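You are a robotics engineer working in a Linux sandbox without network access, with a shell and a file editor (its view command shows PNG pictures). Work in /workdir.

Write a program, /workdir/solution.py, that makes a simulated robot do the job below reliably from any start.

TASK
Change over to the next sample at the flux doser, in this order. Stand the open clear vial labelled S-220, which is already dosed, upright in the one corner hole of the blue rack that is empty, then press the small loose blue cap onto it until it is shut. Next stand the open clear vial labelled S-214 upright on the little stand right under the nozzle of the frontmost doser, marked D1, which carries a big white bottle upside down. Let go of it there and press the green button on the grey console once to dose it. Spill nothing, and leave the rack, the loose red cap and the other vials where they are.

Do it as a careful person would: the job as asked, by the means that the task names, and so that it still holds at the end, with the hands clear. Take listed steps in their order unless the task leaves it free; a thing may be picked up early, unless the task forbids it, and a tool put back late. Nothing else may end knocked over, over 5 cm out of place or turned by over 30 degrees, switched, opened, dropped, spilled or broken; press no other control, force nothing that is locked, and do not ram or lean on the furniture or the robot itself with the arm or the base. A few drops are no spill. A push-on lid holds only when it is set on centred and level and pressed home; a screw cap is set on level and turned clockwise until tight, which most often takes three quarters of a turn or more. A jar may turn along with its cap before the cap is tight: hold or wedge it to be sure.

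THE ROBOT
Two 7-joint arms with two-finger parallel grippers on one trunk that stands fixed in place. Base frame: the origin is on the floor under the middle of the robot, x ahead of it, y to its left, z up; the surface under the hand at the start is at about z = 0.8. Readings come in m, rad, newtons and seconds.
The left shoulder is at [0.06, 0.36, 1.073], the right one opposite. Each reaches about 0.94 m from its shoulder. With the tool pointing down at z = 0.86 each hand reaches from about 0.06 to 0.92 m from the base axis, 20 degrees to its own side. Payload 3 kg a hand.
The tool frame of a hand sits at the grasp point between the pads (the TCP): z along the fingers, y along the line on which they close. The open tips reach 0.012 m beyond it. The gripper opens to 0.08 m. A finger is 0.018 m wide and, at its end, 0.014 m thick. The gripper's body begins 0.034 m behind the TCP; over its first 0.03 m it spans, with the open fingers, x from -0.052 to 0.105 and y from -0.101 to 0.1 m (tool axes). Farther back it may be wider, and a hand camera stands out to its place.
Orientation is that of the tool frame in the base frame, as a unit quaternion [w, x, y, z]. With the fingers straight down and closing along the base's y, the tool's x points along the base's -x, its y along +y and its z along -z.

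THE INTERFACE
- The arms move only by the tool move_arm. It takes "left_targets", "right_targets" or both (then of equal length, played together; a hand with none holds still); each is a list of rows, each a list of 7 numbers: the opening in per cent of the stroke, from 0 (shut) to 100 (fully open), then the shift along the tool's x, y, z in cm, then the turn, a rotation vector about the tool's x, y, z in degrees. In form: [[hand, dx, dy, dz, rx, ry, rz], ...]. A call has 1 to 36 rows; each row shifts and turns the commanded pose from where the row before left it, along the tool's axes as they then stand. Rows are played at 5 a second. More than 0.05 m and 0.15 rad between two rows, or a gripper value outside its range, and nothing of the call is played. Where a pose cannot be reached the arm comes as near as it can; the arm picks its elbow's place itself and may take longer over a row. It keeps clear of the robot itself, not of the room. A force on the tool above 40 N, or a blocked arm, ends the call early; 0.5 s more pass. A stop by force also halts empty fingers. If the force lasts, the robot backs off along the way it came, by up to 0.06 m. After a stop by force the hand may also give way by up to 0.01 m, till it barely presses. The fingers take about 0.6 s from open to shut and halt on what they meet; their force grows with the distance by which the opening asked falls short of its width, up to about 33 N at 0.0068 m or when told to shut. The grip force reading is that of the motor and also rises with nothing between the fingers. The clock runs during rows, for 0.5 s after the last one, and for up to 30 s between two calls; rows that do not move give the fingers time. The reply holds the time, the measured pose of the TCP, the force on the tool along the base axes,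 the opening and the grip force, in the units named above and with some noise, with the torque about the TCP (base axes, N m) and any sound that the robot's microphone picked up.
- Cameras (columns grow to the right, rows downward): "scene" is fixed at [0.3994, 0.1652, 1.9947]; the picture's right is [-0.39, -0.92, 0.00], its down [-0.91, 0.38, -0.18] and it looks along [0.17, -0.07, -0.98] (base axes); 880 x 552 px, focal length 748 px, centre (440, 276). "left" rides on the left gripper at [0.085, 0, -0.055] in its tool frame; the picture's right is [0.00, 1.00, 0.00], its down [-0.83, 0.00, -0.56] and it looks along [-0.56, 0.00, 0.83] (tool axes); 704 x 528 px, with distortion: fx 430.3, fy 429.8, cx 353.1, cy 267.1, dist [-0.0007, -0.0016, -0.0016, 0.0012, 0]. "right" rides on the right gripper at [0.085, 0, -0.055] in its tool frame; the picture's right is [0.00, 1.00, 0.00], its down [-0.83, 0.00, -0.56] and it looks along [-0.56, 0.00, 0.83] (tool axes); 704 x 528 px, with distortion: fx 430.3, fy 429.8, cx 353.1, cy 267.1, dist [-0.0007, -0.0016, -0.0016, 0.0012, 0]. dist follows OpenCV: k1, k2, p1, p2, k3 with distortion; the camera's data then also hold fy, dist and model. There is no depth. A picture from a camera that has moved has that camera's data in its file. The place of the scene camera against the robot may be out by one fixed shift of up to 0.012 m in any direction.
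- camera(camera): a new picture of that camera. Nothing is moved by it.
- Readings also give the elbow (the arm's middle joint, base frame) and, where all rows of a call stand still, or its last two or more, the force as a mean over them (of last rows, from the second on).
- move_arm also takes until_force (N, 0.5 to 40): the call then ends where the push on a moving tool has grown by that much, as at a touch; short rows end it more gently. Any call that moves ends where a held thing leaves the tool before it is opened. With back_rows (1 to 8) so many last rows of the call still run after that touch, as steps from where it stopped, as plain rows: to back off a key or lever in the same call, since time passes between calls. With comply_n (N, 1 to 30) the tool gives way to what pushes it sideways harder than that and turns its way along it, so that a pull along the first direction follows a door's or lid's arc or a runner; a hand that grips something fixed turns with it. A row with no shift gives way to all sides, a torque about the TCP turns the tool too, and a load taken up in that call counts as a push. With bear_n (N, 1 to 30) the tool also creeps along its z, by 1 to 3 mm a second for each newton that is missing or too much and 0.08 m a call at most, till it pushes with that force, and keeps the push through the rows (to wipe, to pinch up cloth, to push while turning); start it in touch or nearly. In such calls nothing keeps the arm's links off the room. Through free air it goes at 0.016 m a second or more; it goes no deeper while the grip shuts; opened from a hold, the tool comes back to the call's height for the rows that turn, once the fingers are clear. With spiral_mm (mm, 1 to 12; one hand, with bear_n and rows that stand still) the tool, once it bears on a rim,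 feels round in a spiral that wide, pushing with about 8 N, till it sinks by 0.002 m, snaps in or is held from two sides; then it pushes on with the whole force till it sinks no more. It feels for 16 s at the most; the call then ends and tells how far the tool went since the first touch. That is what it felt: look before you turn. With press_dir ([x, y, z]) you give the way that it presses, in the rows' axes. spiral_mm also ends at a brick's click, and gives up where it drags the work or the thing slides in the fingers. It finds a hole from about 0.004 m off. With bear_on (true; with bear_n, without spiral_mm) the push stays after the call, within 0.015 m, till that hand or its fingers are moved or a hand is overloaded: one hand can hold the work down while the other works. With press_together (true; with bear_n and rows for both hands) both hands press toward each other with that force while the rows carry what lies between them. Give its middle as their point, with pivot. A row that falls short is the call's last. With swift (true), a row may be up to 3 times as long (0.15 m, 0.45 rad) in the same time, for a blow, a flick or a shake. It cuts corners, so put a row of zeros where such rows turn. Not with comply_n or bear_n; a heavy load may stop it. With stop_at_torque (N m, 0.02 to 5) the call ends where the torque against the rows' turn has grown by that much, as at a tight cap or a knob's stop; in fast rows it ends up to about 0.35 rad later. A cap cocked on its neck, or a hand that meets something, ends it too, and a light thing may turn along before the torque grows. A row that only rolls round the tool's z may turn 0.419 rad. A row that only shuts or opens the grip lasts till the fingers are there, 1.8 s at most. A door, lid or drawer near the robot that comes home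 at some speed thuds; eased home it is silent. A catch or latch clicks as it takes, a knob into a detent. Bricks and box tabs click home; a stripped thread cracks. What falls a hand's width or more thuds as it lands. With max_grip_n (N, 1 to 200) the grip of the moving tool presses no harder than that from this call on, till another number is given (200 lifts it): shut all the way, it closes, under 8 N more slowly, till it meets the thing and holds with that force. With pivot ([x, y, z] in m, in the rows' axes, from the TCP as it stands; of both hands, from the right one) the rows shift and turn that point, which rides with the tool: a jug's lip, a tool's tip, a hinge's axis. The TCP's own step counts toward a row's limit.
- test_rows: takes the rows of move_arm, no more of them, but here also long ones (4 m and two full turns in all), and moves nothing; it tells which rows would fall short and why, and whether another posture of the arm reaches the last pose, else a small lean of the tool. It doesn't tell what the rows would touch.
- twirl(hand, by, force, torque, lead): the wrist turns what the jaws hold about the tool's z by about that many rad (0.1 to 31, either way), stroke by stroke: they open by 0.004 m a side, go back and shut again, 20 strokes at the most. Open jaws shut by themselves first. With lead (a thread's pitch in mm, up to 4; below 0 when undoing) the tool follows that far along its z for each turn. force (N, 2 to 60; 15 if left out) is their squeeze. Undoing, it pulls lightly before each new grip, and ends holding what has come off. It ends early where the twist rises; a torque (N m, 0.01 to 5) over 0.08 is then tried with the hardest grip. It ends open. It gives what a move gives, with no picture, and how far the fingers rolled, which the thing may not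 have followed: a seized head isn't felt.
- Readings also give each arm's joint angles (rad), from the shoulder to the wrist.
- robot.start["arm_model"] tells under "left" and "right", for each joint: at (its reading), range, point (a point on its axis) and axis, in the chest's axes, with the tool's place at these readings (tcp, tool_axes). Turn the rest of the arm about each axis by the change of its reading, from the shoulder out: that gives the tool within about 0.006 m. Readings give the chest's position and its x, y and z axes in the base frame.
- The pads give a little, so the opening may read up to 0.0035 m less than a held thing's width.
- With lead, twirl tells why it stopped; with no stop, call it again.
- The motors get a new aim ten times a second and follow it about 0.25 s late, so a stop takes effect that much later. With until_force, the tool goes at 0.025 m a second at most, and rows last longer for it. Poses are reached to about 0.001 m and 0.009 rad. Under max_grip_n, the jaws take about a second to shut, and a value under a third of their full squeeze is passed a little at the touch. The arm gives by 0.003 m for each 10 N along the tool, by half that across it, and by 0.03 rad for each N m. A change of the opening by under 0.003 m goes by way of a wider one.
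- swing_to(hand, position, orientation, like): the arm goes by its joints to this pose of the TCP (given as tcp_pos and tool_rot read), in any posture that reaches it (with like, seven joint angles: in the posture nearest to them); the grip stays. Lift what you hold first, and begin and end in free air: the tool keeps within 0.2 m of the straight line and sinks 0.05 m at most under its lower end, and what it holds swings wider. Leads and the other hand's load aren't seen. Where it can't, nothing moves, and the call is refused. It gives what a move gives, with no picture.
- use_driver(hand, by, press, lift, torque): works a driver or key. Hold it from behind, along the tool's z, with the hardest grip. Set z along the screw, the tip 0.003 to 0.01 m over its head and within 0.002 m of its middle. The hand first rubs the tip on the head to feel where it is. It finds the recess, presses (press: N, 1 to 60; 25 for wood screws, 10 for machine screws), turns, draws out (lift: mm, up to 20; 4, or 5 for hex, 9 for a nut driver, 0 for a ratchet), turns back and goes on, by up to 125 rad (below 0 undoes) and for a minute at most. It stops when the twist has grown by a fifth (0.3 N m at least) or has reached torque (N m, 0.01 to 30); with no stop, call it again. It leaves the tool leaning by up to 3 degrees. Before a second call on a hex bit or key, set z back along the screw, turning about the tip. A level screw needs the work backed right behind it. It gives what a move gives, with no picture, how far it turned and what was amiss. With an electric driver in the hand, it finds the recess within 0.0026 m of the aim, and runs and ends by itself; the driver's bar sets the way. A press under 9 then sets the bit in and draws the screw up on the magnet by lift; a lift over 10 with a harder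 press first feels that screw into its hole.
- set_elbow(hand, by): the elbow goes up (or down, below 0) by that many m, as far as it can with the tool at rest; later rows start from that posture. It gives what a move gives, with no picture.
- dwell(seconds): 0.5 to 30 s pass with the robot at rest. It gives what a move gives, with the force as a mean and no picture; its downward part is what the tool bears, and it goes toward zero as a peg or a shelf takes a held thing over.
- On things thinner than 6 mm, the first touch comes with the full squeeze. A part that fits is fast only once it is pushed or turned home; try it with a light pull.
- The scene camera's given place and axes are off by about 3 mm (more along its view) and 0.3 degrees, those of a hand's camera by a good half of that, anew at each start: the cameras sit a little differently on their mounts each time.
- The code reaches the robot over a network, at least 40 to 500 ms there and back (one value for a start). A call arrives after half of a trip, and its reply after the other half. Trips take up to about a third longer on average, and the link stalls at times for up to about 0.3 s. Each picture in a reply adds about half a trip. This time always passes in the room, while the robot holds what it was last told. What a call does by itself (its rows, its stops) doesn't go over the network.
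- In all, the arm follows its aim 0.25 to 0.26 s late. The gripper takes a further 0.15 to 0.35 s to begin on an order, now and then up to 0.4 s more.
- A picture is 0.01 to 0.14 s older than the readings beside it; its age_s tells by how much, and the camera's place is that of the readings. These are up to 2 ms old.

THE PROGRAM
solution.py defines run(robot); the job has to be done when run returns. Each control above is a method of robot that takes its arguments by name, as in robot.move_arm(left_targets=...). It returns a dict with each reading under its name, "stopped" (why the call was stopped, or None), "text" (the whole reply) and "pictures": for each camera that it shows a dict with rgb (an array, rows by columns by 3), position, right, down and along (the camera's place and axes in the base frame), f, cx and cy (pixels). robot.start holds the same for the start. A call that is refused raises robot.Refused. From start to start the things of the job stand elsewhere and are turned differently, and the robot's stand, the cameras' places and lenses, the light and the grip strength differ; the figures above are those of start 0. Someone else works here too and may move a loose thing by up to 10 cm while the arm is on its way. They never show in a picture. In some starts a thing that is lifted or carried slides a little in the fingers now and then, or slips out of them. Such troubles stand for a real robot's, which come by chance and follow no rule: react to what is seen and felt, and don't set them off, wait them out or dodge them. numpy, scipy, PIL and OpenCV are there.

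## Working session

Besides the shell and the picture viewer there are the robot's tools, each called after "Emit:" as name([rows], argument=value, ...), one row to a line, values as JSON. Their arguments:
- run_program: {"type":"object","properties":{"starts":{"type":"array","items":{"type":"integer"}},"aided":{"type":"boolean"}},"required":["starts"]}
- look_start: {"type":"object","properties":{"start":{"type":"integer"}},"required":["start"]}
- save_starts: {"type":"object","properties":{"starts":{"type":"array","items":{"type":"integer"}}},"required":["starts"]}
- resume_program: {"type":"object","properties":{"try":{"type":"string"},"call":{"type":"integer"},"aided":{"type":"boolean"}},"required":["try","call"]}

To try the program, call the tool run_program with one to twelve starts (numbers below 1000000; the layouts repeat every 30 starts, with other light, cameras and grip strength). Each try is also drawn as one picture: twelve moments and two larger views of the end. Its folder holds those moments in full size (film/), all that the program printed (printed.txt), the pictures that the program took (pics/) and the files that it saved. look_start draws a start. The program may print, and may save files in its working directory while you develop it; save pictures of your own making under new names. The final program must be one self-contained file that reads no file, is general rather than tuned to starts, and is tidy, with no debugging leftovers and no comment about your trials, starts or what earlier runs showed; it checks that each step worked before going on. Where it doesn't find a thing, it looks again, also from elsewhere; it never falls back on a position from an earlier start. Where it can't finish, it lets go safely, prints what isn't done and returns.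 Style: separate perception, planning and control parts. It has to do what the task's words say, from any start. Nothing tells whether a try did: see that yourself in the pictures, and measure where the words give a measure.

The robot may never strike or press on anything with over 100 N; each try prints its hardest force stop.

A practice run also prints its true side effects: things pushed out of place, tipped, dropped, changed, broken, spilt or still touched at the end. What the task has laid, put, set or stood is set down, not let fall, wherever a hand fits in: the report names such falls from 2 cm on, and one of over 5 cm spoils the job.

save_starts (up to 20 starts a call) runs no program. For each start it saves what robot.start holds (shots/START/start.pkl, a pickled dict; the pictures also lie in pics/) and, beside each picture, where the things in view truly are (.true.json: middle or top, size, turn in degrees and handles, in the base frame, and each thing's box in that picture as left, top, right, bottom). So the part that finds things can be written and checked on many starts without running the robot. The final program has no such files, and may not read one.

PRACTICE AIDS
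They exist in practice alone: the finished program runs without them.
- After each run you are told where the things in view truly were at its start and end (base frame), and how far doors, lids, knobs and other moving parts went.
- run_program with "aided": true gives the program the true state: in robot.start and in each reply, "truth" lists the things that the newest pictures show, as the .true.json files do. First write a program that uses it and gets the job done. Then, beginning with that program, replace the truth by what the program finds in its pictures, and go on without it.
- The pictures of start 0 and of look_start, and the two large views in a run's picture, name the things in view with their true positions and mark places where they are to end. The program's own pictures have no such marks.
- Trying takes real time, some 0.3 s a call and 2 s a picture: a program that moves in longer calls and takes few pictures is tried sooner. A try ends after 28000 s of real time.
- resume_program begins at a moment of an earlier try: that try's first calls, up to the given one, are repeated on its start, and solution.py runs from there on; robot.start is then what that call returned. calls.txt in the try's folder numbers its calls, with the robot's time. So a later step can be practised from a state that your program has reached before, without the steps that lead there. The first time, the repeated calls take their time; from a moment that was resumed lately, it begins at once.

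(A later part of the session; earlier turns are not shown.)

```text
truly, parts that move: dose button slides from 0 (shut) to 4 (open) mm: -0 at the start, -0 to 3.6 on the way, -0 at the end; front mixer cup turns from 0 (shut) to 360 (open) degrees: 0 at the start, 0 to 0 on the way, 0 at the end; front mixer clamp turns from 0 (shut) to 155 (open) degrees: 0 at the start, 0 to 0 on the way, 0 at the end; extraction switch turns from 0 (shut) to 60 (open) degrees: 60 at the start, 60 to 60 on the way, 60 at the end; doser dial turns from 0 (shut) to 135 (open) degrees: 0 at the start, 0 to 0 on the way, 0 at the end; reset switch turns from 0 (shut) to 60 (open) degrees: 60 at the start, 60 to 60 on the way, 60 at the end; grams dial turns from 0 (shut) to 100 (open) degrees: 0 at the start, 0 to 0 on the way, 0 at the end; main switch turns from 0 (shut) to 90 (open) degrees: 90 at the start, 90 to 90 on the way, 90 at the end
Done.

start 135: the program ran to its end; ended at 367 s after 165 calls; force stops 0; side effects: none; picture: runs/024_start135/film.png
truly, at the start (base frame, m): dosed sample vial middle [0.619, -0.115, 0.831], turned 109.0 degrees; corner blue rack well top [0.805, -0.292, 0.804], turned -83.0 degrees; sample vial middle [0.749, -0.172, 0.835], turned -83.0 degrees; first doser stand top [0.856, 0.319, 0.995], turned -90.0 degrees; dose button middle [0.679, 0.022, 0.856], slid to -0.0 (shut 0.0, open 0.004); front mixer cup middle [0.632, 0.433, 1.206], turned to 0.0 degrees (shut 0.0, open 360.0); front mixer clamp middle [0.621, 0.434, 1.268], turned to 0.0 degrees (shut 0.0, open 155.0); doser dial middle [0.679, 0.142, 0.86], turned to 0.0 degrees (shut 0.0, open 135.0); grams dial middle [0.679, 0.078, 0.86], turned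 to 0.0 degrees (shut 0.0, open 100.0); extraction switch middle [0.679, 0.21, 0.86], turned to 60.0 degrees (shut 0.0, open 60.0); vial cap middle [0.52, 0.1, 0.804], turned -90.0 degrees; reset switch middle [0.671, 0.278, 0.86], turned to 60.0 degrees (shut 0.0, open 60.0); front mixer button middle [0.679, -0.026, 0.856], slid to -0.0 (shut 0.0, open 0.004); dosing cap middle [0.856, 0.319, 1.286], turned -90.0 degrees; main switch middle [0.76, 0.21, 0.859], turned to 90.0 degrees (shut 0.0, open 90.0); vial cap middle [0.52, -0.05, 0.804], turned -90.0 degrees
truly, at the end (base frame, m): dosed sample vial middle [0.804, -0.292, 0.835], turned 74.0 degrees; corner blue rack well top [0.805, -0.292, 0.804], turned -83.0 degrees; sample vial middle [0.856, 0.318, 1.026], turned 45.0 degrees; first doser stand top [0.856, 0.319, 0.995], turned -90.0 degrees; dose button middle [0.679, 0.022, 0.856], slid to -0.0 (shut 0.0, open 0.004); vial cap middle [0.52, 0.1, 0.804], turned -90.0 degrees; doser dial middle [0.679, 0.142, 0.86], turned to 0.0 degrees (shut 0.0, open 135.0); extraction switch middle [0.679, 0.21, 0.86], turned to 60.0 degrees (shut 0.0, open 60.0); grams dial middle [0.679, 0.078, 0.86], turned to 0.0 degrees (shut 0.0, open 100.0); reset switch middle [0.671, 0.278, 0.86], turned to 60.0 degrees (shut 0.0, open 60.0); front mixer cup middle [0.632, 0.433, 1.206], turned to 0.0 degrees (shut 0.0, open 360.0); front mixer clamp middle [0.621, 0.434, 1.268], turned to 0.0 degrees (shut 0.0, open 155.0); front mixer button middle [0.679, -0.026, 0.856], slid to -0.0 (shut 0.0, open 0.004); main switch middle [0.76, 0.21, 0.859], turned to 90.0 degrees (shut 0.0, open 90.0); rear mixer button middle [0.679, -0.074, 0.856], slid to -0.0 (shut 0.0,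 open 0.004); vial cap middle [0.764, -0.297, 0.865], turned -83.0 degrees
truly, parts that move: dose button slides from 0 (shut) to 4 (open) mm: -0 at the start, -0 to 3.5 on the way, -0 at the end; front mixer cup turns from 0 (shut) to 360 (open) degrees: 0 at the start, 0 to 0 on the way, 0 at the end; front mixer clamp turns from 0 (shut) to 155 (open) degrees: 0 at the start, 0 to 0 on the way, 0 at the end; doser dial turns from 0 (shut) to 135 (open) degrees: 0 at the start, 0 to 0 on the way, 0 at the end; grams dial turns from 0 (shut) to 100 (open) degrees: 0 at the start, 0 to 0 on the way, 0 at the end; extraction switch turns from 0 (shut) to 60 (open) degrees: 60 at the start, 60 to 60 on the way, 60 at the end; reset switch turns from 0 (shut) to 60 (open) degrees: 60 at the start, 60 to 60 on the way, 60 at the end; front mixer button slides from 0 (shut) to 4 (open) mm: -0 at the start, -0 to -0 on the way, -0 at the end
Trouble: the right hand was stopped: stopped in row 13 (right hand): the held thing left the tool; the commanded pose is now the measured one.
Done.

start 136: the program ran to its end; ended at 311 s after 142 calls; force stops 0; side effects: none; picture: runs/024_start136/film.png
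truly, at the start (base frame, m): dosed sample vial middle [0.364, -0.139, 0.831], turned -178.0 degrees; corner blue rack well top [0.534, -0.348, 0.804], turned -90.0 degrees; sample vial middle [0.492, -0.222, 0.835], turned -90.0 degrees; first doser stand top [0.756, 0.27, 0.995], turned -90.0 degrees; dose button middle [0.579, -0.028, 0.856], slid to -0.0 (shut 0.0, open 0.004); front mixer cup middle [0.532, 0.383, 1.206], turned to 0.0 degrees (shut 0.0, open 360.0); front mixer clamp middle [0.521, 0.384, 1.268], turned to 0.0 degrees (shut 0.0, open 155.0); vial cap middle [0.492, -0.348, 0.865], turned -90.0 degrees; jar lid middle [0.506, -0.44, 0.859], turned -90.0 degrees; vial cap middle [0.492, -0.264, 0.865], turned -90.0 degrees; jar lid middle [0.506, -0.525, 0.859], turned -90.0 degrees; iron ore jar middle [0.506, -0.44, 0.831], turned -90.0 degrees; bench scale tare button middle [0.61, -0.455, 0.819], slid to -0.0 (shut 0.0, open 0.002); blank vial middle [0.534, -0.264, 0.835], turned -90.0 degrees; small vial rack middle [0.513, -0.285, 0.821], turned -90.0 degrees; sample vial middle [0.492, -0.264, 0.835], turned -90.0 degrees
truly, at the end (base frame, m): dosed sample vial middle [0.533, -0.348, 0.835], turned 147.0 degrees; corner blue rack well top [0.534, -0.348, 0.804], turned -90.0 degrees; sample vial middle [0.755, 0.27, 1.026], turned -60.0 degrees; first doser stand top [0.756, 0.27, 0.995], turned -90.0 degrees; dose button middle [0.579, -0.028, 0.856], slid to -0.0 (shut 0.0, open 0.004); vial cap middle [0.492, -0.348, 0.865], turned -90.0 degrees; vial cap middle [0.492, -0.264, 0.865], turned -90.0 degrees; vial cap middle [0.533, -0.348, 0.865], turned -127.0 degrees; front mixer cup middle [0.532, 0.383, 1.206], turned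 to 0.0 degrees (shut 0.0, open 360.0); extraction switch middle [0.579, 0.16, 0.86], turned to 60.0 degrees (shut 0.0, open 60.0); jar lid middle [0.506, -0.44, 0.859], turned -90.0 degrees; doser dial middle [0.579, 0.092, 0.86], turned to 0.0 degrees (shut 0.0, open 135.0); reset switch middle [0.571, 0.228, 0.86], turned to 60.0 degrees (shut 0.0, open 60.0); rejected sample vial middle [0.492, -0.348, 0.835], turned -90.0 degrees; sample vial middle [0.492, -0.264, 0.835], turned -90.0 degrees; grams dial middle [0.579, 0.028, 0.86], turned to 0.0 degrees (shut 0.0, open 100.0)
truly, parts that move: dose button slides from 0 (shut) to 4 (open) mm: -0 at the start, -0 to 3.6 on the way, -0 at the end; front mixer cup turns from 0 (shut) to 360 (open) degrees: 0 at the start, 0 to 0 on the way, 0 at the end; front mixer clamp turns from 0 (shut) to 155 (open) degrees: 0 at the start, 0 to 0 on the way, 0 at the end; bench scale tare button slides from 0 (shut) to 2 (open) mm: -0 at the start, -0 to -0 on the way, -0 at the end; front mixer button slides from 0 (shut) to 4 (open) mm: -0 at the start, -0 to -0 on the way, -0 at the end; grams dial turns from 0 (shut) to 100 (open) degrees: 0 at the start, 0 to 0 on the way, 0 at the end; rear mixer button slides from 0 (shut) to 4 (open) mm: -0 at the start, -0 to -0 on the way, -0 at the end; doser dial turns from 0 (shut) to 135 (open) degrees: 0 at the start, 0 to 0 on the way, 0 at the end
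Done.
```

View /workdir/runs/024_start127/film.png

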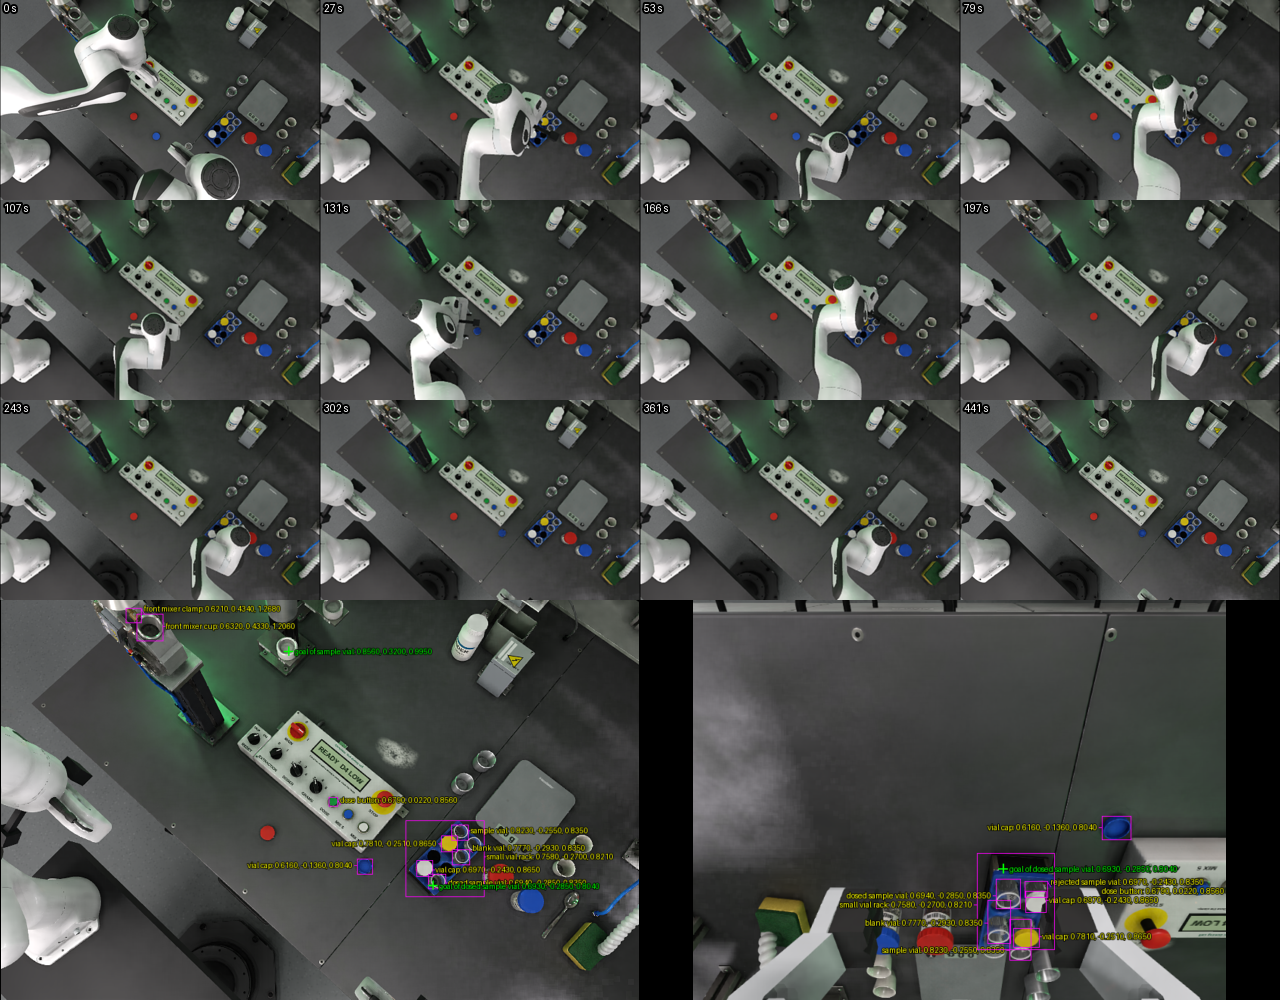

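```bash
cd /workdir && ls runs/024_start127 && ls runs/024_start127/pics | wc -l && cut -c1-220 runs/024_start127/calls.txt | head -260
```

```text
calls.txt
film
film.png
pics
printed.txt
solution.py
96
1 5.0 s move_arm
2 10.2 s move_arm
3 10.3 s camera
4 14.0 s move_arm
5 14.0 s camera
6 16.7 s move_arm
7 16.8 s camera
8 20.2 s move_arm
9 20.2 s camera
10 27.1 s move_arm
11 27.2 s camera
12 31.4 s move_arm
13 31.5 s camera
14 36.4 s move_arm
15 36.5 s camera
16 41.1 s move_arm
17 41.2 s camera
18 46.9 s move_arm
19 46.9 s camera
20 48.4 s move_arm
21 50.4 s move_arm
22 51.8 s move_arm
23 53.0 s move_arm
24 54.9 s move_arm
25 57.7 s move_arm
26 60.9 s move_arm
27 61.0 s camera
28 63.9 s move_arm
29 64.8 s move_arm
30 67.4 s move_arm
31 69.1 s move_arm
32 70.5 s move_arm
33 72.7 s move_arm
34 72.7 s camera
35 74.2 s move_arm
36 78.6 s move_arm
37 78.7 s camera
38 83.8 s move_arm
39 83.8 s camera
40 88.5 s move_arm
41 88.6 s camera
42 94.4 s move_arm
43 94.5 s camera
44 96.1 s move_arm
45 98.1 s move_arm
46 99.1 s move_arm
47 100.5 s move_arm
48 101.6 s move_arm
49 103.6 s move_arm
50 107.1 s move_arm
51 108.6 s move_arm
52 111.0 s move_arm
53 114.8 s move_arm
54 116.6 s move_arm
55 121.2 s move_arm
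56 121.2 s camera
57 126.3 s move_arm
58 126.3 s camera
59 131.0 s move_arm
60 131.1 s camera
61 136.9 s move_arm
62 137.0 s camera
63 138.7 s move_arm
64 140.7 s move_arm
65 141.6 s move_arm
66 143.0 s move_arm
67 144.4 s move_arm
68 146.4 s move_arm
69 149.6 s move_arm
70 152.6 s move_arm
71 154.2 s move_arm
72 156.5 s move_arm
73 160.1 s move_arm
74 161.5 s move_arm
75 166.1 s move_arm
76 166.1 s camera
77 171.0 s move_arm
78 171.1 s camera
79 175.4 s move_arm
80 175.5 s camera
81 180.9 s move_arm
82 181.0 s camera
83 182.8 s move_arm
84 184.8 s move_arm
85 185.8 s move_arm
86 187.1 s move_arm
87 188.3 s move_arm
88 190.1 s move_arm
89 193.3 s move_arm
90 197.1 s move_arm
91 197.2 s camera
92 199.7 s move_arm
93 201.8 s move_arm
94 203.9 s move_arm
95 204.0 s camera
96 206.7 s move_arm
97 207.7 s move_arm
98 208.7 s move_arm
99 209.7 s move_arm
100 210.6 s move_arm
101 211.6 s move_arm
102 212.6 s move_arm
103 214.4 s move_arm
104 216.5 s move_arm
105 216.6 s camera
106 219.3 s move_arm
107 220.3 s move_arm
108 221.3 s move_arm
109 222.3 s move_arm
110 223.2 s move_arm
111 225.2 s move_arm
112 227.4 s move_arm
113 227.4 s camera
114 230.2 s move_arm
115 231.1 s move_arm
116 232.1 s move_arm
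117 233.1 s move_arm
118 234.1 s move_arm
119 235.0 s move_arm
120 236.0 s move_arm
121 238.3 s move_arm
122 240.5 s move_arm
123 240.6 s camera
124 243.4 s move_arm
125 244.3 s move_arm
126 246.4 s move_arm
127 248.6 s move_arm
128 248.7 s camera
129 251.4 s move_arm
130 252.3 s move_arm
131 253.3 s move_arm
132 254.3 s move_arm
133 256.5 s move_arm
134 258.6 s move_arm
135 258.7 s camera
136 261.3 s move_arm
137 262.3 s move_arm
138 263.2 s move_arm
139 264.2 s move_arm
140 266.1 s move_arm
141 268.2 s move_arm
142 268.3 s camera
143 271.0 s move_arm
144 271.9 s move_arm
145 272.9 s move_arm
146 273.9 s move_arm
147 274.9 s move_arm
148 275.8 s move_arm
149 276.8 s move_arm
150 278.8 s move_arm
151 281.0 s move_arm
152 286.8 s move_arm
153 286.9 s camera
154 289.6 s move_arm
155 292.4 s move_arm
156 293.9 s move_arm
157 295.0 s move_arm
158 297.4 s move_arm
159 302.4 s move_arm
160 303.8 s move_arm
161 308.3 s move_arm
162 308.4 s camera
163 313.5 s move_arm
164 313.5 s camera
165 317.9 s move_arm
166 318.0 s camera
167 323.5 s move_arm
168 323.6 s camera
169 325.4 s move_arm
170 327.4 s move_arm
171 328.4 s move_arm
172 329.8 s move_arm
173 330.9 s move_arm
174 332.7 s move_arm
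175 335.9 s move_arm
176 339.7 s move_arm
177 339.8 s camera
178 342.6 s move_arm
179 343.5 s move_arm
180 344.5 s move_arm
181 345.5 s move_arm
182 347.6 s move_arm
183 349.7 s move_arm
184 349.8 s camera
185 352.6 s move_arm
186 353.5 s move_arm
187 354.5 s move_arm
188 355.5 s move_arm
189 356.4 s move_arm
190 357.4 s move_arm
191 358.4 s move_arm
192 360.6 s move_arm
193 362.8 s move_arm
194 362.9 s camera
195 365.7 s move_arm
196 366.7 s move_arm
197 367.7 s move_arm
198 368.7 s move_arm
199 369.6 s move_arm
200 370.6 s move_arm
201 371.6 s move_arm
202 373.6 s move_arm
203 375.7 s move_arm
204 375.8 s camera
205 378.6 s move_arm
206 380.8 s move_arm
207 382.9 s move_arm
208 383.1 s camera
209 385.9 s move_arm
210 386.8 s move_arm
211 387.8 s move_arm
212 390.2 s move_arm
213 392.3 s move_arm
214 392.4 s camera
215 395.2 s move_arm
216 397.2 s move_arm
217 399.4 s move_arm
218 399.5 s camera
219 402.2 s move_arm
220 404.2 s move_arm
221 406.4 s move_arm
222 406.5 s camera
223 409.2 s move_arm
224 410.2 s move_arm
225 411.2 s move_arm
226 412.2 s move_arm
227 413.1 s move_arm
228 414.1 s move_arm
229 415.1 s move_arm
230 417.1 s move_arm
231 419.3 s move_arm
232 424.9 s move_arm
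233 425.0 s camera
234 427.7 s move_arm
235 430.6 s move_arm
236 432.1 s move_arm
237 433.5 s move_arm
238 436.0 s move_arm
239 441.0 s move_arm
```

```bash
cd /workdir && sed -n 420,1185p solution.py
```

```text
def match_rack(view, centre, half, angles, step):
    """The frame in which the rack's pattern fits best, if it fits well."""
    centre = at_height(centre, RACK_TOP)
    blue = colour_mask(view, "blue", level_grid(centre, half + 0.105, step)).astype(np.float32)
    frame, best = None, 0.45
    for angle in angles:
        offset, score = peak_offset(cv2.matchTemplate(blue, rack_pattern(angle, step), cv2.TM_CCORR))
        if score > best:
            frame, best = Frame(centre + np.r_[offset * step, 0.0], angle), score
    return frame


@dataclass
class Rack:
    frame: Frame
    contents: list      # for each hole "empty", "open" or "capped"

    def hole(self, index, z=RACKED_RIM):
        return self.frame.place(*RACK_HOLES[index], z)

    def covers(self, point):
        return bool(np.all(np.abs(self.frame.local(point)[:2]) < RACK_HALF))


def find_rack(view, centre, half, angle):
    """The rack with what its holes hold; its frame is turned by under a right angle from the given one."""
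    rough = match_rack(view, centre, half, angle + np.radians(np.arange(-88, 92, 4)), 0.003)
    frame = rough and match_rack(view, rough.origin, 0.009, rough.angle + np.radians(np.arange(-4, 4.1, 0.5)), 0.001)
    if frame is None:
        return None
    rack = Rack(frame, [])
    deck = np.median(view.sample("light", np.array([[frame.place(x, 0.0, RACK_TOP) for x in (-0.042, 0.0, 0.042)]])))
    for index in range(len(RACK_HOLES)):
        inside = np.percentile(view.sample("light", level_grid(rack.hole(index, RACK_TOP), 0.007, 0.001)), 75)
        if find_rims(view, rack.hole(index), 0.007):
            rack.contents.append("open")
        else:
            rack.contents.append("empty" if inside < 0.55 * deck else "capped")
    return rack


def shows_hole(view, centre):
    """Whether a dark hole in the blue deck lies at this place."""
    deck = colour_mask(view, "blue", circle(centre, 0.0205)[None])
    dark = view.sample("light", circle(centre, 0.011)[None]) < 45
    return min(deck.mean(), dark.mean()) > 0.3


# ----------------------------------------------------------------------------
# Planning
# ----------------------------------------------------------------------------

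SHOULDERS = {"left": np.array([0.06, 0.36, 1.073]), "right": np.array([0.06, -0.36, 1.073])}
EASY_REACH = 0.775                                  # level distance from the shoulder, fingers down
CAMERA_PLACE = np.array([0.085, 0.0, -0.055])       # in the tool's frame
CAMERA_TILT = np.radians(34.1)                      # from the tool's z towards its -x
FINGER_TIP = 0.012                                  # beyond the TCP
TRAVEL_HEIGHT = 0.96                                # a vial held from above clears all on the bench
HANDOVER = np.array([0.58, 0.03, 1.045])            # in free air, in easy reach of both hands
HANDOVER_YAW = 0.58                                 # of the right hand: its palm and camera pass the left ones
TOP_GRIP = 0.004                                    # how far under the rim the right hand holds a vial
SIDE_GRIP = 0.031                                   # and how far the level left hand does
ENTRY_RIM = (CUP_TOP + VIAL_HEIGHT + NOZZLE_TIP) / 2 - 0.001        # between the stand's wall and the nozzle
DOSER_APPROACH = np.radians(45)                     # between the mixer's column and the next doser


def fingers_down(position, yaw, lean=0.0):
    """The camera stands behind the fingers and looks along heading(yaw); the wrist leans that way."""
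    axes = rotation(yaw * UP) @ np.diag([-1.0, 1.0, -1.0]) @ rotation([0.0, lean, 0.0])
    return Pose(np.asarray(position, float), axes)


def fingers_level(position, yaw, dip=0.0):
    """The fingers point along heading(yaw), dipped, with the camera on top."""
    forward = np.cos(dip) * heading(yaw) - np.sin(dip) * UP
    across = heading(yaw - np.pi / 2)
    return Pose(np.asarray(position, float), np.column_stack([np.cross(across, forward), across, forward]))


def natural_yaw(side, point):
    """The yaw at which the wrist is unwound over this point."""
    return bearing(point - SHOULDERS[side])


def within_reach(side, point, reach=EASY_REACH):
    """The point, drawn towards the shoulder if it lies too far out."""
    excess = max(0.0, level_distance(point, SHOULDERS[side]) - reach)
    return point - excess * heading(natural_yaw(side, point))


def top_view(point, height):
    """The right hand's camera looks straight down on the point, from this high over the vials."""
    far = level_distance(point, SHOULDERS["right"]) > 0.54
    eye = at_height(within_reach("right", point, 0.80 - 0.27 * height), RACKED_RIM + height)
    axes = fingers_down(eye, natural_yaw("right", eye) + far * np.pi / 2, CAMERA_TILT).axes
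    return Pose(eye - axes @ CAMERA_PLACE, axes)


def calibration_poses(side, point):
    """Views of one point with the hand turned and placed differently."""
    poses = []
    for turn, ahead, height in ((-1.3, 0.03, 0.09), (0.0, 0.07, 0.085), (0.6, -0.02, 0.13), (1.8, 0.03, 0.09)):
        yaw = natural_yaw(side, point) + turn
        poses.append(fingers_down(within_reach(side, point - ahead * heading(yaw) + height * UP), yaw))
    return poses


def route(side, start, goal):
    """From one pose with the fingers down to another, over everything and without winding up the wrist."""
    def raised(pose):
        return pose.shifted(max(0.0, TRAVEL_HEIGHT - pose.position[2]) * UP)

    def unwound_yaw(pose):
        middle = natural_yaw(side, pose.position) + np.pi / 4
        return middle + wrap(bearing(pose.axes[:, 1]) - np.pi / 2 - middle)

    poses = [raised(start), raised(goal), goal]
    yaws = unwound_yaw(start), unwound_yaw(goal)
    if abs(yaws[1] - yaws[0]) > 2.5:
        poses.insert(1, fingers_down((poses[0].position + poses[1].position) / 2, np.mean(yaws)))
    return poses


def box_top(frame, x_span, y_span, z):
    xs, ys = (np.linspace(*span, int((span[1] - span[0]) / 0.005) + 1) for span in (x_span, y_span))
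    return frame.place(0.0, 0.0, z) + np.array([(x, y, 0.0) for x in xs for y in ys]) @ rotation(-frame.angle * UP)


def obstacle_points(console, rack, lids, target):
    """Points on the tops of all that stands around the target."""
    tops = [box_top(console, *CONSOLE_BOX, PANEL_TOP + 0.002),
            box_top(console, (-0.015, 0.1), (-0.115, 0.27), PANEL_TOP + 0.025),
            box_top(rack.frame, *np.outer(RACK_HALF, [-1, 1]), RACK_TOP),
            *(lid for lid in lids if not rack.covers(lid.mean(0)))]
    for index, content in enumerate(rack.contents):
        if content != "empty" and level_distance(rack.hole(index), target) > 0.015:
            shape = RIM if content == "open" else CAP
            tops.append(circle(rack.hole(index, RACKED_RIM + shape.height / 2), shape.radius, 72))
    return np.vstack(tops)


def clearance(pose, opening, obstacles):
    """The least level gap between the obstacles and a hand that comes straight down to this pose."""
    x, y, z = ((obstacles - pose.position) @ pose.axes).T
    pad = opening / 2
    parts = (((-0.009, 0.009), (pad, pad + 0.0155), FINGER_TIP),
             ((-0.011, 0.011), (pad, pad + 0.028), -0.014),
             ((-0.019, 0.019), (0.0, 0.103), -0.034),
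             ((-0.052, 0.115), (0.0, 0.028), -0.044))
    gaps = [1.0]
    for (back, front), (inner, outer), bottom in parts:
        along = np.maximum(back - x, x - front)
        across = np.maximum(inner - np.abs(y), np.abs(y) - outer)
        gap = np.hypot(np.maximum(along, 0), np.maximum(across, 0)) + np.minimum(np.maximum(along, across), 0)
        gaps.append(np.min(gap[z < bottom + 0.002], initial=1.0))
    return min(gaps)


def roomy_pose(position, opening, obstacles):
    """The right hand's pose at this place, fingers down, turned to where it has room."""
    def merit(turn):
        room = clearance(fingers_down(position, natural + turn), opening, obstacles)
        return min(room, 0.012) - 0.0006 * abs(turn)

    natural = natural_yaw("right", position)
    obstacles = obstacles[np.linalg.norm(obstacles - position, axis=1) < 0.16]
    return fingers_down(position, natural + max(np.radians(np.arange(-100, 161, 2.0)), key=merit))


def placing_pose(held, centre, axes):
    """The pose, turned nearly as these axes, that has the held thing upright at the centre."""
    axes = rotation(np.cross(axes @ held.axis, UP)) @ axes
    return Pose(centre - axes @ held.centre, axes)


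def pressing_pose(point):
    """A corner of the right hand's shut fingertips on the point, so that they pass a button's collar."""
    lean = np.clip((level_distance(point, SHOULDERS["right"]) - EASY_REACH) / 0.21, 0.15, 0.35)
    axes = fingers_down(point, natural_yaw("right", point), -lean).axes @ rotation([0.15, 0.0, 0.0])
    return Pose(point - axes @ [0.007, 0.012, FINGER_TIP], axes)


def tipping_poses():
    """The left hand's way from fingers down to level, with its camera on top."""
    place = np.array([0.48, 0.08, 1.12])
    down = fingers_down(place, 0.0)
    return [down, Pose(place, rotation([1.0, 0.0, 0.0]) @ down.axes), fingers_level(place, 1.0, 0.3)]


def handover_poses():
    """The poses in which the left and the right hand both hold a vial, and the place of its rim."""
    rim = HANDOVER + SIDE_GRIP * UP
    return fingers_level(HANDOVER, 0.0), fingers_down(rim - TOP_GRIP * UP, HANDOVER_YAW), rim


def before_stand(stand, distance, z):
    return fingers_level(at_height(stand, z) - distance * heading(DOSER_APPROACH), DOSER_APPROACH)


def waiting_pose(side):
    """Out of the other hand's way; for the left hand once it is level."""
    return fingers_level([0.46, 0.15, 1.10], 0.0) if side == "left" else fingers_down([0.42, -0.35, 1.1], 0.0)


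def assign_holes(rack):
    """The empty corner hole, and the hole of the next sample; None unless both are plain.

    The samples share a row, with the finished ones capped; the other row holds blanks.
    """
    corners = [i for i, (x, _) in enumerate(RACK_HOLES) if abs(x) > 0.05 and rack.contents[i] == "empty"]
    rows = {RACK_HOLES[i][1] for i, content in enumerate(rack.contents) if content == "capped"}
    samples = [i for i, (_, y) in enumerate(RACK_HOLES) if y in rows and rack.contents[i] == "open"]
    return (corners[0], samples[0]) if len(corners) == len(samples) == 1 else None


# ----------------------------------------------------------------------------
# Control
# ----------------------------------------------------------------------------

FULL_STROKE = 0.08
ROW_TIME = 0.2
MAX_ROWS = 36
GRIP_FORCE = 32


class Trouble(Exception):
    """A step did not work; the message tells what was seen or felt."""


class Link:
    """The robot's controls and its latest readings."""

    def __init__(self, robot):
        self.robot = robot
        self.readings = robot.start
        self.sounds = ""            # all that was heard since it was last cleared

    def call(self, control, **arguments):
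        try:
            self.readings = getattr(self.robot, control)(**arguments)
        except self.robot.Refused as refusal:
            raise Trouble(f"a move was refused: {refusal}") from refusal
        self._listen(self.readings)
        return self.readings["stopped"]

    def picture(self, camera):
        reply = self.robot.camera(camera=camera)
        self._listen(reply)
        return reply["pictures"][camera]

    def _listen(self, reply):
        self.sounds += "".join(line for line in reply["text"].splitlines() if "heard" in line)


class Hand:
    """One arm with its gripper and camera."""

    def __init__(self, link, side):
        self.link = link
        self.side = side
        self.opening = FULL_STROKE
        self.opening_before_grip = FULL_STROKE
        self.mount = np.zeros(6)

    def reading(self, name):
        return self.link.readings[f"{self.side}_{name}"]

    @property
    def pose(self):
        w, x, y, z = self.reading("tool_rot")
        return Pose(np.array(self.reading("tcp_pos")), Rotation.from_quat([x, y, z, w]).as_matrix())

    def look(self):
        return View(self.link.picture(self.side), self.mount)

    def holds(self, width):
        return self.opening == 0 and abs(self.reading("grip_width") - width) < 0.004

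    def _row(self, shift=(0.0, 0.0, 0.0), turn=(0.0, 0.0, 0.0)):
        values = [100 * self.opening / FULL_STROKE, *np.multiply(shift, 100), *np.degrees(turn)]
        return [float(value) for value in values]

    def _leg(self, start, goal, speed, eased=True):
        """Rows along the straight line between two poses."""
        shift = goal.position - start.position
        turn = rotation_vector(start.axes.T @ goal.axes)
        steps = max(np.linalg.norm(shift) / (speed * ROW_TIME), np.linalg.norm(turn) / 0.14)
        weights = np.ones(max(1, int(np.ceil(steps))))
        if eased and steps > 0.5:
            weights = np.r_[0.25, 0.6, weights, 0.6, 0.25]
        rows, axes = [], start.axes
        for share in weights / weights.sum():
            rows.append(self._row(axes.T @ shift * share, turn * share))
            axes = axes @ rotation(turn * share)
        return rows

    def _play(self, rows, **options):
        return self.link.call("move_arm", **{f"{self.side}_targets": rows}, **options)

    def move(self, *poses, speed=0.2):
        """Go through the poses in free air."""
        calls, start = [[]], self.pose
        for goal in poses:
            leg = self._leg(start, goal, speed)
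            if len(calls[-1]) + len(leg) >= MAX_ROWS:
                calls.append([])
            calls[-1] += leg
            start = goal
        calls[-1].append(self._row())
        for rows in calls:
            for first in range(0, len(rows), MAX_ROWS):
                stopped = self._play(rows[first:first + MAX_ROWS])
                if stopped:
                    raise Trouble(f"the {self.side} hand was stopped: {stopped}")

    def travel(self, goal, speed=0.2):
        self.move(*route(self.side, self.pose, goal), speed=speed)

    def trim(self, goal, tolerance=0.001):
        """Go to the goal, and take out what the arm's own play leaves."""
        for _ in range(7):
            pose = self.pose
            miss = goal.position - pose.position
            if np.linalg.norm(miss) <= tolerance:
                return
            self.move(goal if np.linalg.norm(miss) > 0.002 else pose.shifted(miss / 2), speed=0.08)
        if np.linalg.norm(goal.position - self.pose.position) > 0.002:
            raise Trouble(f"the {self.side} hand does not reach its place")

    def feel(self, goal, force, speed=0.025):
        """Go straight to the goal until the push has grown by the force; tells whether it has."""
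        rows = self._leg(self.pose, goal, speed, eased=False)
        for first in range(0, len(rows), MAX_ROWS):
            if self._play(rows[first:first + MAX_ROWS], until_force=force):
                return True
        return False

    def lower(self, goal, beyond=0.012):
        """Go down to the goal and beyond, gently at the end, until something is met; tells whether it is."""
< truncated lines 341-439 >
...rack = rack
                return
        raise Trouble("the rack, with one empty corner and one open sample, is not to be seen")

    def calibrate(self, hand):
        """Find how the hand's camera sits on its mount; gives the views of the console that this took."""
        panel = self.console.place(0.0, -0.024, PANEL_TOP)
        pictures = []
        for pose in calibration_poses(hand.side, panel):
            hand.move(*([pose] if pictures else route(hand.side, hand.pose, pose)))
            pictures.append(self.link.picture(hand.side))
        hand.mount, agreeing = find_mount(pictures, panel)
        if agreeing < 50:
            raise Trouble(f"the {hand.side} camera's pictures of the console do not agree")
        return [View(picture, hand.mount) for picture in pictures]

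    def measure_held(self, hand, kind, view):
        """The held thing's place and axis in the tool's frame."""
        if not hand.holds(kind.width):
            raise Trouble(f"the {kind.name} has left the fingers")
        pose = hand.pose
        guess = pose.position + (SIDE_GRIP if hand is self.left else -kind.grip) * UP
        fit = find_held(view, kind.shape, guess, pose.axes[:, 1])
        if fit.support < 0.55:
            raise Trouble(f"the {kind.name} is not to be made out between the fingers")
        return Fit((fit.centre - pose.position) @ pose.axes, fit.axis @ pose.axes, fit.support)

    def look_at_stand(self, distance=0.09, z=1.07):
        self.left.move(before_stand(self.stand, distance, z))
        return self.left.look()

    def vial_is_on_stand(self):
        rim = at_height(self.stand, CUP_FLOOR + VIAL_HEIGHT)
        return any(find_rims(self.look_at_stand(*place), rim, 0.006) for place in ((0.09, 1.07), (0.07, 1.09)))

    # Handling

    def pose_over(self, kind, centre, margin):
        obstacles = obstacle_points(self.console, self.rack, self.lids, centre)
        return roomy_pose(centre + kind.grip * UP, kind.width + margin, obstacles)

    def pick(self, kind, locate, margin):
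        """Take a thing from above, once two looks in a row have found it in the same place."""
        hand, before = self.right, None
        for _ in range(ATTEMPTS):
            place = locate()
            grasp = self.pose_over(kind, place, margin)
            hand.travel(grasp.shifted(0.05 * UP))
            seen = kind.find(hand.look(), place, 0.006)
            if seen or (before is not None and level_distance(before, place) < 0.002):
                break
            before = place
        else:
            raise Trouble(f"the {kind.name} does not stay in one place")
        if seen:
            grasp, place = grasp.shifted(seen[0] - place), seen[0]
        hand.set_opening(kind.width + margin)
        hand.trim(grasp.shifted(0.022 * UP))
        if hand.lower(grasp, beyond=0.0) and hand.pose.position[2] > grasp.position[2] + 0.003:
            raise Trouble(f"the fingers met something over the {kind.name}")
        hand.trim(grasp)
        self.picked = kind, place, grasp
        hand.grip(kind.width)
        hand.move(Pose(at_height(grasp.position, TRAVEL_HEIGHT), grasp.axes), speed=0.1)

    def set_down(self, hand, kind, pose):
        """Lower the held thing until it stands, as it should at this pose."""
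        touched = hand.lower(pose)
        if not hand.holds(kind.width):
            raise Trouble(f"the {kind.name} has left the fingers")
        if not touched or hand.pose.position[2] > pose.position[2] + 0.008:
            raise Trouble(f"the {kind.name} did not come to stand where it should")

    def press_cap_on(self, rim):
        """Centre the held cap over the rim, touch lightly, and press only if it has gone over the rim."""
        hand = self.right
        hover = self.pose_over(BLUE_CAP, rim, 0.012).shifted(0.05 * UP)
        hand.travel(hover)
        for _ in range(2 * ATTEMPTS):
            view = hand.look()
            held = self.measure_held(hand, BLUE_CAP, view)
            rims = find_rims(view, rim, 0.006)
            if not rims:
                raise Trouble("the rim of the racked vial is not to be seen under the cap")
            if np.hypot(*held.axis[:2]) > 0.2 or np.hypot(*held.centre[:2]) > 0.007:
                raise Trouble("the cap sits askew in the fingers")
            pose = placing_pose(held, rims[0], hover.axes)
            hand.trim(pose.shifted(0.008 * UP), 0.0005)
            self.link.sounds = ""
            hand.feel(pose.shifted(-0.012 * UP), 2.5, speed=0.004)
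            if "snap" in self.link.sounds or hand.pose.position[2] < pose.position[2] + 0.0025:
                hand.feel(hand.pose.shifted(-0.012 * UP), 15, speed=0.004)
            if "snap" in self.link.sounds:
                return
            hand.move(hover, speed=0.08)
        raise Trouble("the cap does not snap on")

    def push(self, point, force, sound):
        """Press once on a point with the shut fingertips, harder if it does not sound; tells whether it has."""
        hand = self.right
        pose = pressing_pose(point)
        hand.travel(pose.shifted(0.03 * UP))
        hand.set_opening(0.0)
        hand.trim(pose.shifted(0.006 * UP))
        self.link.sounds = ""
        for _ in range(2):
            hand.feel(pose.shifted(-0.012 * UP), force, speed=0.005)
            if sound in self.link.sounds:
                return True
        return False

    def hand_over(self):
        """Pass the vial from the right hand's fingers down to the left hand's level ones."""
        right, left = self.right, self.left
        take, offer, rim = handover_poses()
        left.move(take.shifted([-0.1, 0.0, 0.0]))
        left.set_opening(VIAL_WIDTH + 0.02)
        right.travel(offer.shifted([0.0, -0.2, 0.0]), speed=0.15)
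        right.move(offer.shifted([0.0, -0.07, 0.0]), speed=0.15)
        held = self.measure_held(right, VIAL, right.look())
        right.trim(placing_pose(held, rim, offer.axes))
        left.move(take.shifted([-0.04, 0.0, 0.0]), speed=0.1)
        if left.feel(take, 4):
            raise Trouble("the left hand met something on its way to the vial")
        left.trim(take)
        left.grip(VIAL_WIDTH)
        right.set_opening(VIAL_WIDTH + 0.016)
        right.move(right.pose.shifted(0.04 * UP), speed=0.08)
        right.move(right.pose.shifted([-0.05, -0.25, 0.0]))

    def hand_back(self):
        """Let the right hand take hold again of the vial that the left one holds."""
        right, left = self.right, self.left
        offer, take, rim = handover_poses()
        self.park_right()
        self.withdraw_left()
        left.move(offer.shifted([-0.1, 0.0, 0.0]), offer, speed=0.1)
        with suppress(Trouble):
            left.trim(placing_pose(self.measure_held(left, VIAL, left.look()), rim, offer.axes))
        right.set_opening(VIAL_WIDTH + 0.016)
        right.travel(take.shifted([-0.05, -0.25, 0.04]))
        right.move(take.shifted(0.04 * UP))
        right.trim(take.shifted(0.022 * UP))
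        right.lower(take, beyond=0.0)
        right.grip(VIAL_WIDTH)
        self.offered = False

    def stand_under_nozzle(self):
        """Carry the vial in between the nozzle and the stand's wall, and lower it."""
        hand, inward = self.left, heading(DOSER_APPROACH)
        far, near = (before_stand(self.stand, distance, ENTRY_RIM - SIDE_GRIP) for distance in (0.15, 0.075))
        hand.move(far, near, speed=0.12)
        held = self.measure_held(hand, VIAL, hand.look())
        if abs(held.centre[0] - SIDE_GRIP) > 0.008 or np.hypot(*held.axis[1:]) > 0.14:
            raise Trouble("the vial has slid too far in the fingers")
        over = placing_pose(held, at_height(self.stand, ENTRY_RIM), near.axes)
        hand.trim(over.shifted(-0.05 * inward))
        self.offered = True
        if hand.feel(over, 3):
            raise Trouble("the vial met something on its way under the nozzle")
        hand.trim(over)
        try:
            self.set_down(hand, VIAL, over.shifted((CUP_FLOOR + VIAL_HEIGHT - ENTRY_RIM) * UP))
        except Trouble:
            hand.feel(over, 3, speed=0.015)
            raise
        hand.release()
        hand.move(hand.pose.shifted(-0.05 * inward), speed=0.06)

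    def park_right(self):
        hand = self.right
        hand.release()
        hand.move(hand.pose.shifted(0.05 * UP), speed=0.08)
        hand.travel(waiting_pose("right"))

    def withdraw_left(self):
        hand = self.left
        if level_distance(hand.pose.position, self.stand) < 0.16:
            hand.move(before_stand(self.stand, 0.17, hand.pose.position[2]), speed=0.1)
        elif level_distance(hand.pose.position, HANDOVER) < 0.09:
            hand.move(fingers_level(HANDOVER - [0.1, 0.0, 0.0], 0.0), speed=0.1)
        hand.move(waiting_pose("left"))

    def put_back(self):
        """Set what the right hand holds down where it was taken."""
        hand = self.right
        kind, place, pose = self.picked
        hand.travel(pose.shifted(0.095 * UP), speed=0.12)
        with suppress(Trouble):
            pose = placing_pose(self.measure_held(hand, kind, hand.look()), place, pose.axes)
        hand.trim(pose.shifted(0.055 * UP))
        hand.lower(pose)

    def recover(self):
        """Put back what is held, and bring both hands clear."""
        left, right = self.left, self.right
        if left.holds(VIAL_WIDTH) and not right.holds(VIAL_WIDTH):
            self.hand_back()
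        if self.left_is_level:
            left.release()
            self.withdraw_left()
        if self.picked and right.holds(self.picked[0].width):
            self.put_back()
        self.park_right()

    # Steps

    def find_console(self):
        views = [View(picture) for picture in self.link.robot.start["pictures"].values()]
        x, y, z = self.left.pose.position
        self.left.move(fingers_down([min(x, 0.35), y - 0.03, z], 0.0), fingers_down([0.33, 0.30, 1.2], 0.0))
        self.console = next(filter(None, map(find_console, views)), None)
        for x, y in ((0.6, -0.05), (0.5, -0.05), (0.7, -0.15)):
            self.console = self.console or find_console(self.look_down(np.array([x, y, PANEL_TOP]), 0.38))
        if self.console is None:
            raise Trouble("the console is not to be seen")
        frames = list(filter(None, map(find_console, self.calibrate(self.right)))) or [self.console]
        self.console = Frame(np.mean([f.origin for f in frames], 0), np.mean([f.angle for f in frames]))

    def rack_dosed_vial(self):
        hand = self.right
        self.survey_rack()
        if self.rack.contents[self.goal_hole] == "open":
            return
        self.pick(VIAL, lambda: self.find_loose(VIAL, BENCH + VIAL_HEIGHT), 0.022)
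        rim = self.rack.hole(self.goal_hole)
        over = self.pose_over(VIAL, rim, 0.014)
        hand.travel(over.shifted(0.095 * UP), speed=0.15)
        view = hand.look()
        pose = placing_pose(self.measure_held(hand, VIAL, view), rim, over.axes)
        if not shows_hole(view, at_height(rim, RACK_TOP)):
            raise Trouble("the empty hole is not under the vial")
        hand.trim(pose.shifted(0.05 * UP))
        self.set_down(hand, VIAL, pose)
        hand.set_opening(VIAL_WIDTH + 0.014)
        hand.move(over.shifted(0.06 * UP), speed=0.1)
        if not find_rims(hand.look(), rim, 0.006):
            raise Trouble("the vial is not seen to stand in its hole")

    def cap_dosed_vial(self):
        hand = self.right
        self.survey_rack()
        rim = self.rack.hole(self.goal_hole)
        if self.rack.contents[self.goal_hole] == "open":
            self.pick(BLUE_CAP, lambda: self.find_loose(BLUE_CAP, BENCH + CAP.height / 2), 0.016)
            self.press_cap_on(rim)
            hand.set_opening(CAP_WIDTH + 0.012)
        else:
            self.push(rim + CAP.height * UP, 8, "snap")
        hand.move(hand.pose.shifted(0.05 * UP), speed=0.1)
        if not shows_shut_cap(hand.look(), rim):
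            raise Trouble("the cap is not seen to sit shut on the vial")

    def find_stand(self):
        hand = self.left
        self.right.travel(waiting_pose("right"))
        if not self.left_is_level:
            hand.move(fingers_down([0.4, 0.12, 1.15], 0.0))
            self.calibrate(hand)
            down, *tipping = tipping_poses()
            hand.move(*route("left", hand.pose, down), *tipping)
            self.left_is_level = True
        self.stand = self.console.place(*STAND_SPOT, CUP_MIDDLE)
        far_views = (self.look_at_stand(*place) for place in ((0.17, 1.10), (0.2, 1.13), (0.14, 1.07)))
        cups = next(filter(None, (find_cups(view, self.stand, 0.08) for view in far_views)), None)
        if not cups:
            raise Trouble("the doser's stand is not to be seen")
        self.stand = min(cups, key=lambda cup: self.console.local(cup)[0])
        self.stand = next(iter(find_cups(self.look_at_stand(), self.stand, 0.01)), self.stand)
        self.withdraw_left()

    def load_doser(self):
        def locate():
            self.survey_rack()
            rims = find_rims(self.right.look(), self.rack.hole(self.sample_hole), 0.007)
            return rims[0] if rims else self.find_loose(VIAL, BENCH + VIAL_HEIGHT)

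        if not self.offered:
            self.pick(VIAL, locate, 0.010)
            self.hand_over()
            self.stand_under_nozzle()
        if not self.vial_is_on_stand():
            raise Trouble("the vial is not seen to stand under the nozzle")
        self.withdraw_left()

    def dose(self):
        hand = self.right
        if not self.pressed:
            self.pressed = self.push(at_height(self.console.origin, BUTTON_TOP), 8, "click")
            hand.move(hand.pose.shifted(0.03 * UP), speed=0.1)
        hand.travel(waiting_pose("right"))
        if not self.pressed:
            raise Trouble("the green button did not click")
        self.link.call("dwell", seconds=DOSING_TIME)


def succeeds(action):
    try:
        action()
    except Trouble as trouble:
        print(f"Trouble: {trouble}.")
        return False
    return True


def attempt(job, step):
    """Try a step a few times, as long as the hands come free in between; tells whether it has worked."""
    for _ in range(ATTEMPTS):
        if succeeds(step):
            return True
        if not any(succeeds(job.recover) for _ in range(ATTEMPTS)):
            break
    return False


def run(robot):
    job = Job(robot)
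    steps = [("find the console", job.find_console),
             ("stand S-220 in the rack", job.rack_dosed_vial),
             ("cap S-220", job.cap_dosed_vial),
             ("find the stand of doser D1", job.find_stand),
             ("stand S-214 under the nozzle", job.load_doser),
             ("press the green button", job.dose)]
    for index, (_, step) in enumerate(steps):
        if not attempt(job, step):
            print(f"Not done: {'; '.join(name for name, _ in steps[index:])}.")
            return
    print("Done.")
```

```bash
cd /workdir && ls runs/024_start127/pics | grep png | tr '\n' ' '; sed -n 755,862p solution.py; ls dev; cat build.sh; cat dev/captab.py
```

```text
000_left.png 000_right.png 000_scene.png 005_right.png 007_right.png 010_right.png 012_right.png 015_right.png 017_right.png 020_right.png 022_right.png 025_right.png 035_right.png 044_right.png 048_right.png 051_right.png 053_right.png 056_right.png 073_right.png 075_right.png 078_right.png 080_right.png 098_right.png 100_right.png 103_right.png 105_right.png 116_right.png 120_right.png 131_right.png 140_right.png 151_right.png 157_right.png 165_right.png 172_right.png 185_right.png 195_right.png 197_right.png 199_right.png 202_right.png 211_right.png 219_right.png 230_right.png 240_right.png 245_right.png 251_right.png 255_right.png 260_right.png 272_right.png                 return True
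        return False

    def lower(self, goal, beyond=0.012):
        """Go down to the goal and beyond, gently at the end, until something is met; tells whether it is."""
        return self.feel(goal.shifted(0.004 * UP), 3) or self.feel(goal.shifted(-beyond * UP), 2.5, speed=0.008)

    def set_opening(self, width):
        if width != self.opening:
            self.opening = width
            self._play([self._row()] * 2)

    def release(self):
        self.set_opening(self.opening or self.opening_before_grip)

    def grip(self, width):
        """Shut the fingers on a thing of this width."""
        self.opening_before_grip, self.opening = self.opening, 0.0
        self._play([self._row()] * 3, max_grip_n=GRIP_FORCE)
        if not self.holds(width):
            raise Trouble(f"the fingers shut to {self.reading('grip_width'):.3f} m, not on the thing")


# ----------------------------------------------------------------------------
# Job
# ----------------------------------------------------------------------------

ATTEMPTS = 4
DOSING_TIME = 4
LOOSE_SPOTS = ((-0.18, -0.15), (-0.05, -0.25), (-0.22, 0.0), (-0.22, -0.33))        # about the green button
RACK_SPOTS = ((-0.03, -0.27), (0.08, -0.3), (-0.15, -0.3), (-0.03, -0.42))
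STAND_SPOT = (0.18, 0.3)


@dataclass
class Kind:
    """A kind of thing that is picked from above."""
    name: str
    shape: Shape
    find: Callable
    width: float
    grip: float         # the TCP's height over the middle of the shape


VIAL = Kind("vial", RIM, find_rims, VIAL_WIDTH, -TOP_GRIP)
BLUE_CAP = Kind("blue cap", CAP, find_caps, CAP_WIDTH, 0.0095)


class Job:
    """The steps of the job. Each starts from what it sees, so that it can be tried again."""

    def __init__(self, robot):
        self.link = Link(robot)
        self.left = Hand(self.link, "left")
        self.right = Hand(self.link, "right")
        self.console = None
        self.rack = None
        self.goal_hole = self.sample_hole = None
        self.stand = None
        self.lids = []
        self.picked = None          # the kind of the thing last picked, its place and the grasp that took it
        self.left_is_level = False
        self.offered = False        # the next vial has been brought to the stand
        self.pressed = False

    # Looking

    def look_down(self, point, height):
        self.right.set_opening(FULL_STROKE)
        self.right.travel(top_view(point, height))
        view = self.right.look()
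        self.lids += find_lids(view, point, 0.25)
        return view

    def guesses(self, find, spots, z, last=None):
        """Where a thing was last, and then where it shows from high over one spot after another."""
        if last is not None:
            yield last
        for x, y in spots:
            centre = self.console.place(x, y, z)
            yield from find(self.look_down(centre, 0.38), centre, 0.3)[:1]

    def find_loose(self, kind, z):
        """The place of a thing that stands by itself on the bench."""
        def find(view, centre, half):
            return [place for place in kind.find(view, centre, half) if not self.rack.covers(place)]

        for guess in self.guesses(find, LOOSE_SPOTS, z):
            for place in find(self.look_down(guess, 0.22), guess, 0.12):
                return place
        raise Trouble(f"no loose {kind.name} is to be seen on the bench")

    def survey_rack(self):
        angle = self.rack.frame.angle if self.rack else 0.0

        def find(view, centre, half):
            return [rack.frame.origin for rack in [find_rack(view, centre, half, angle)] if rack]

        for guess in self.guesses(find, RACK_SPOTS, RACK_TOP, self.rack and self.rack.frame.origin):
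            rack = find_rack(self.look_down(guess, 0.22), guess, 0.015, angle)
            if rack and (self.rack or assign_holes(rack)):
                if not self.rack:
                    self.goal_hole, self.sample_hole = assign_holes(rack)
                self.rack = rack
                return
        raise Trouble("the rack, with one empty corner and one open sample, is not to be seen")

    def calibrate(self, hand):
base.py
captab.py
collect.py
debug.py
geo.py
kin.py
m1.py
m2.py
m3.py
m4.py
m5.py
m6.py
mont.py
mounts.pkl
moved.py
summ.sh
t1.py
t2.py
t3.py
t4.py
t5.py
t6.py
t7.py
t8.py
t9.py
x1.py
x2.py
x3.py
x4.py
#!/bin/sh
cd /workdir; cat src/p1.py src/p2.py src/p2b.py src/p3.py src/p4.py src/p5.py > solution.py
[ "$1" = final ] || cat dev/debug.py $2 >> solution.py
python3 -m py_compile solution.py
import sys,re,numpy as np
for d in sys.argv[1:]:
    P=None;prev=None
    for l in open(d+'/log.txt'):
        v=lambda:np.array(re.search(r'\[([^\]]*)\]',l).group(1).split(),float)
        if 'placing_pose' in l: P=v(); yaw=l.split()[-1]
        if 'measure_held' in l: H=v()
        if 'press_cap_on>' in l and 'feel' in l: print(d[-8:],'yaw',yaw,'from',np.round(prev-P,1)[:2],'to',np.round(v()-P,1),l.split(']')[2].split()[0],'SNAP' if 'snap' in l else '')
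        if 'press_cap_on>' in l: prev=v()
```

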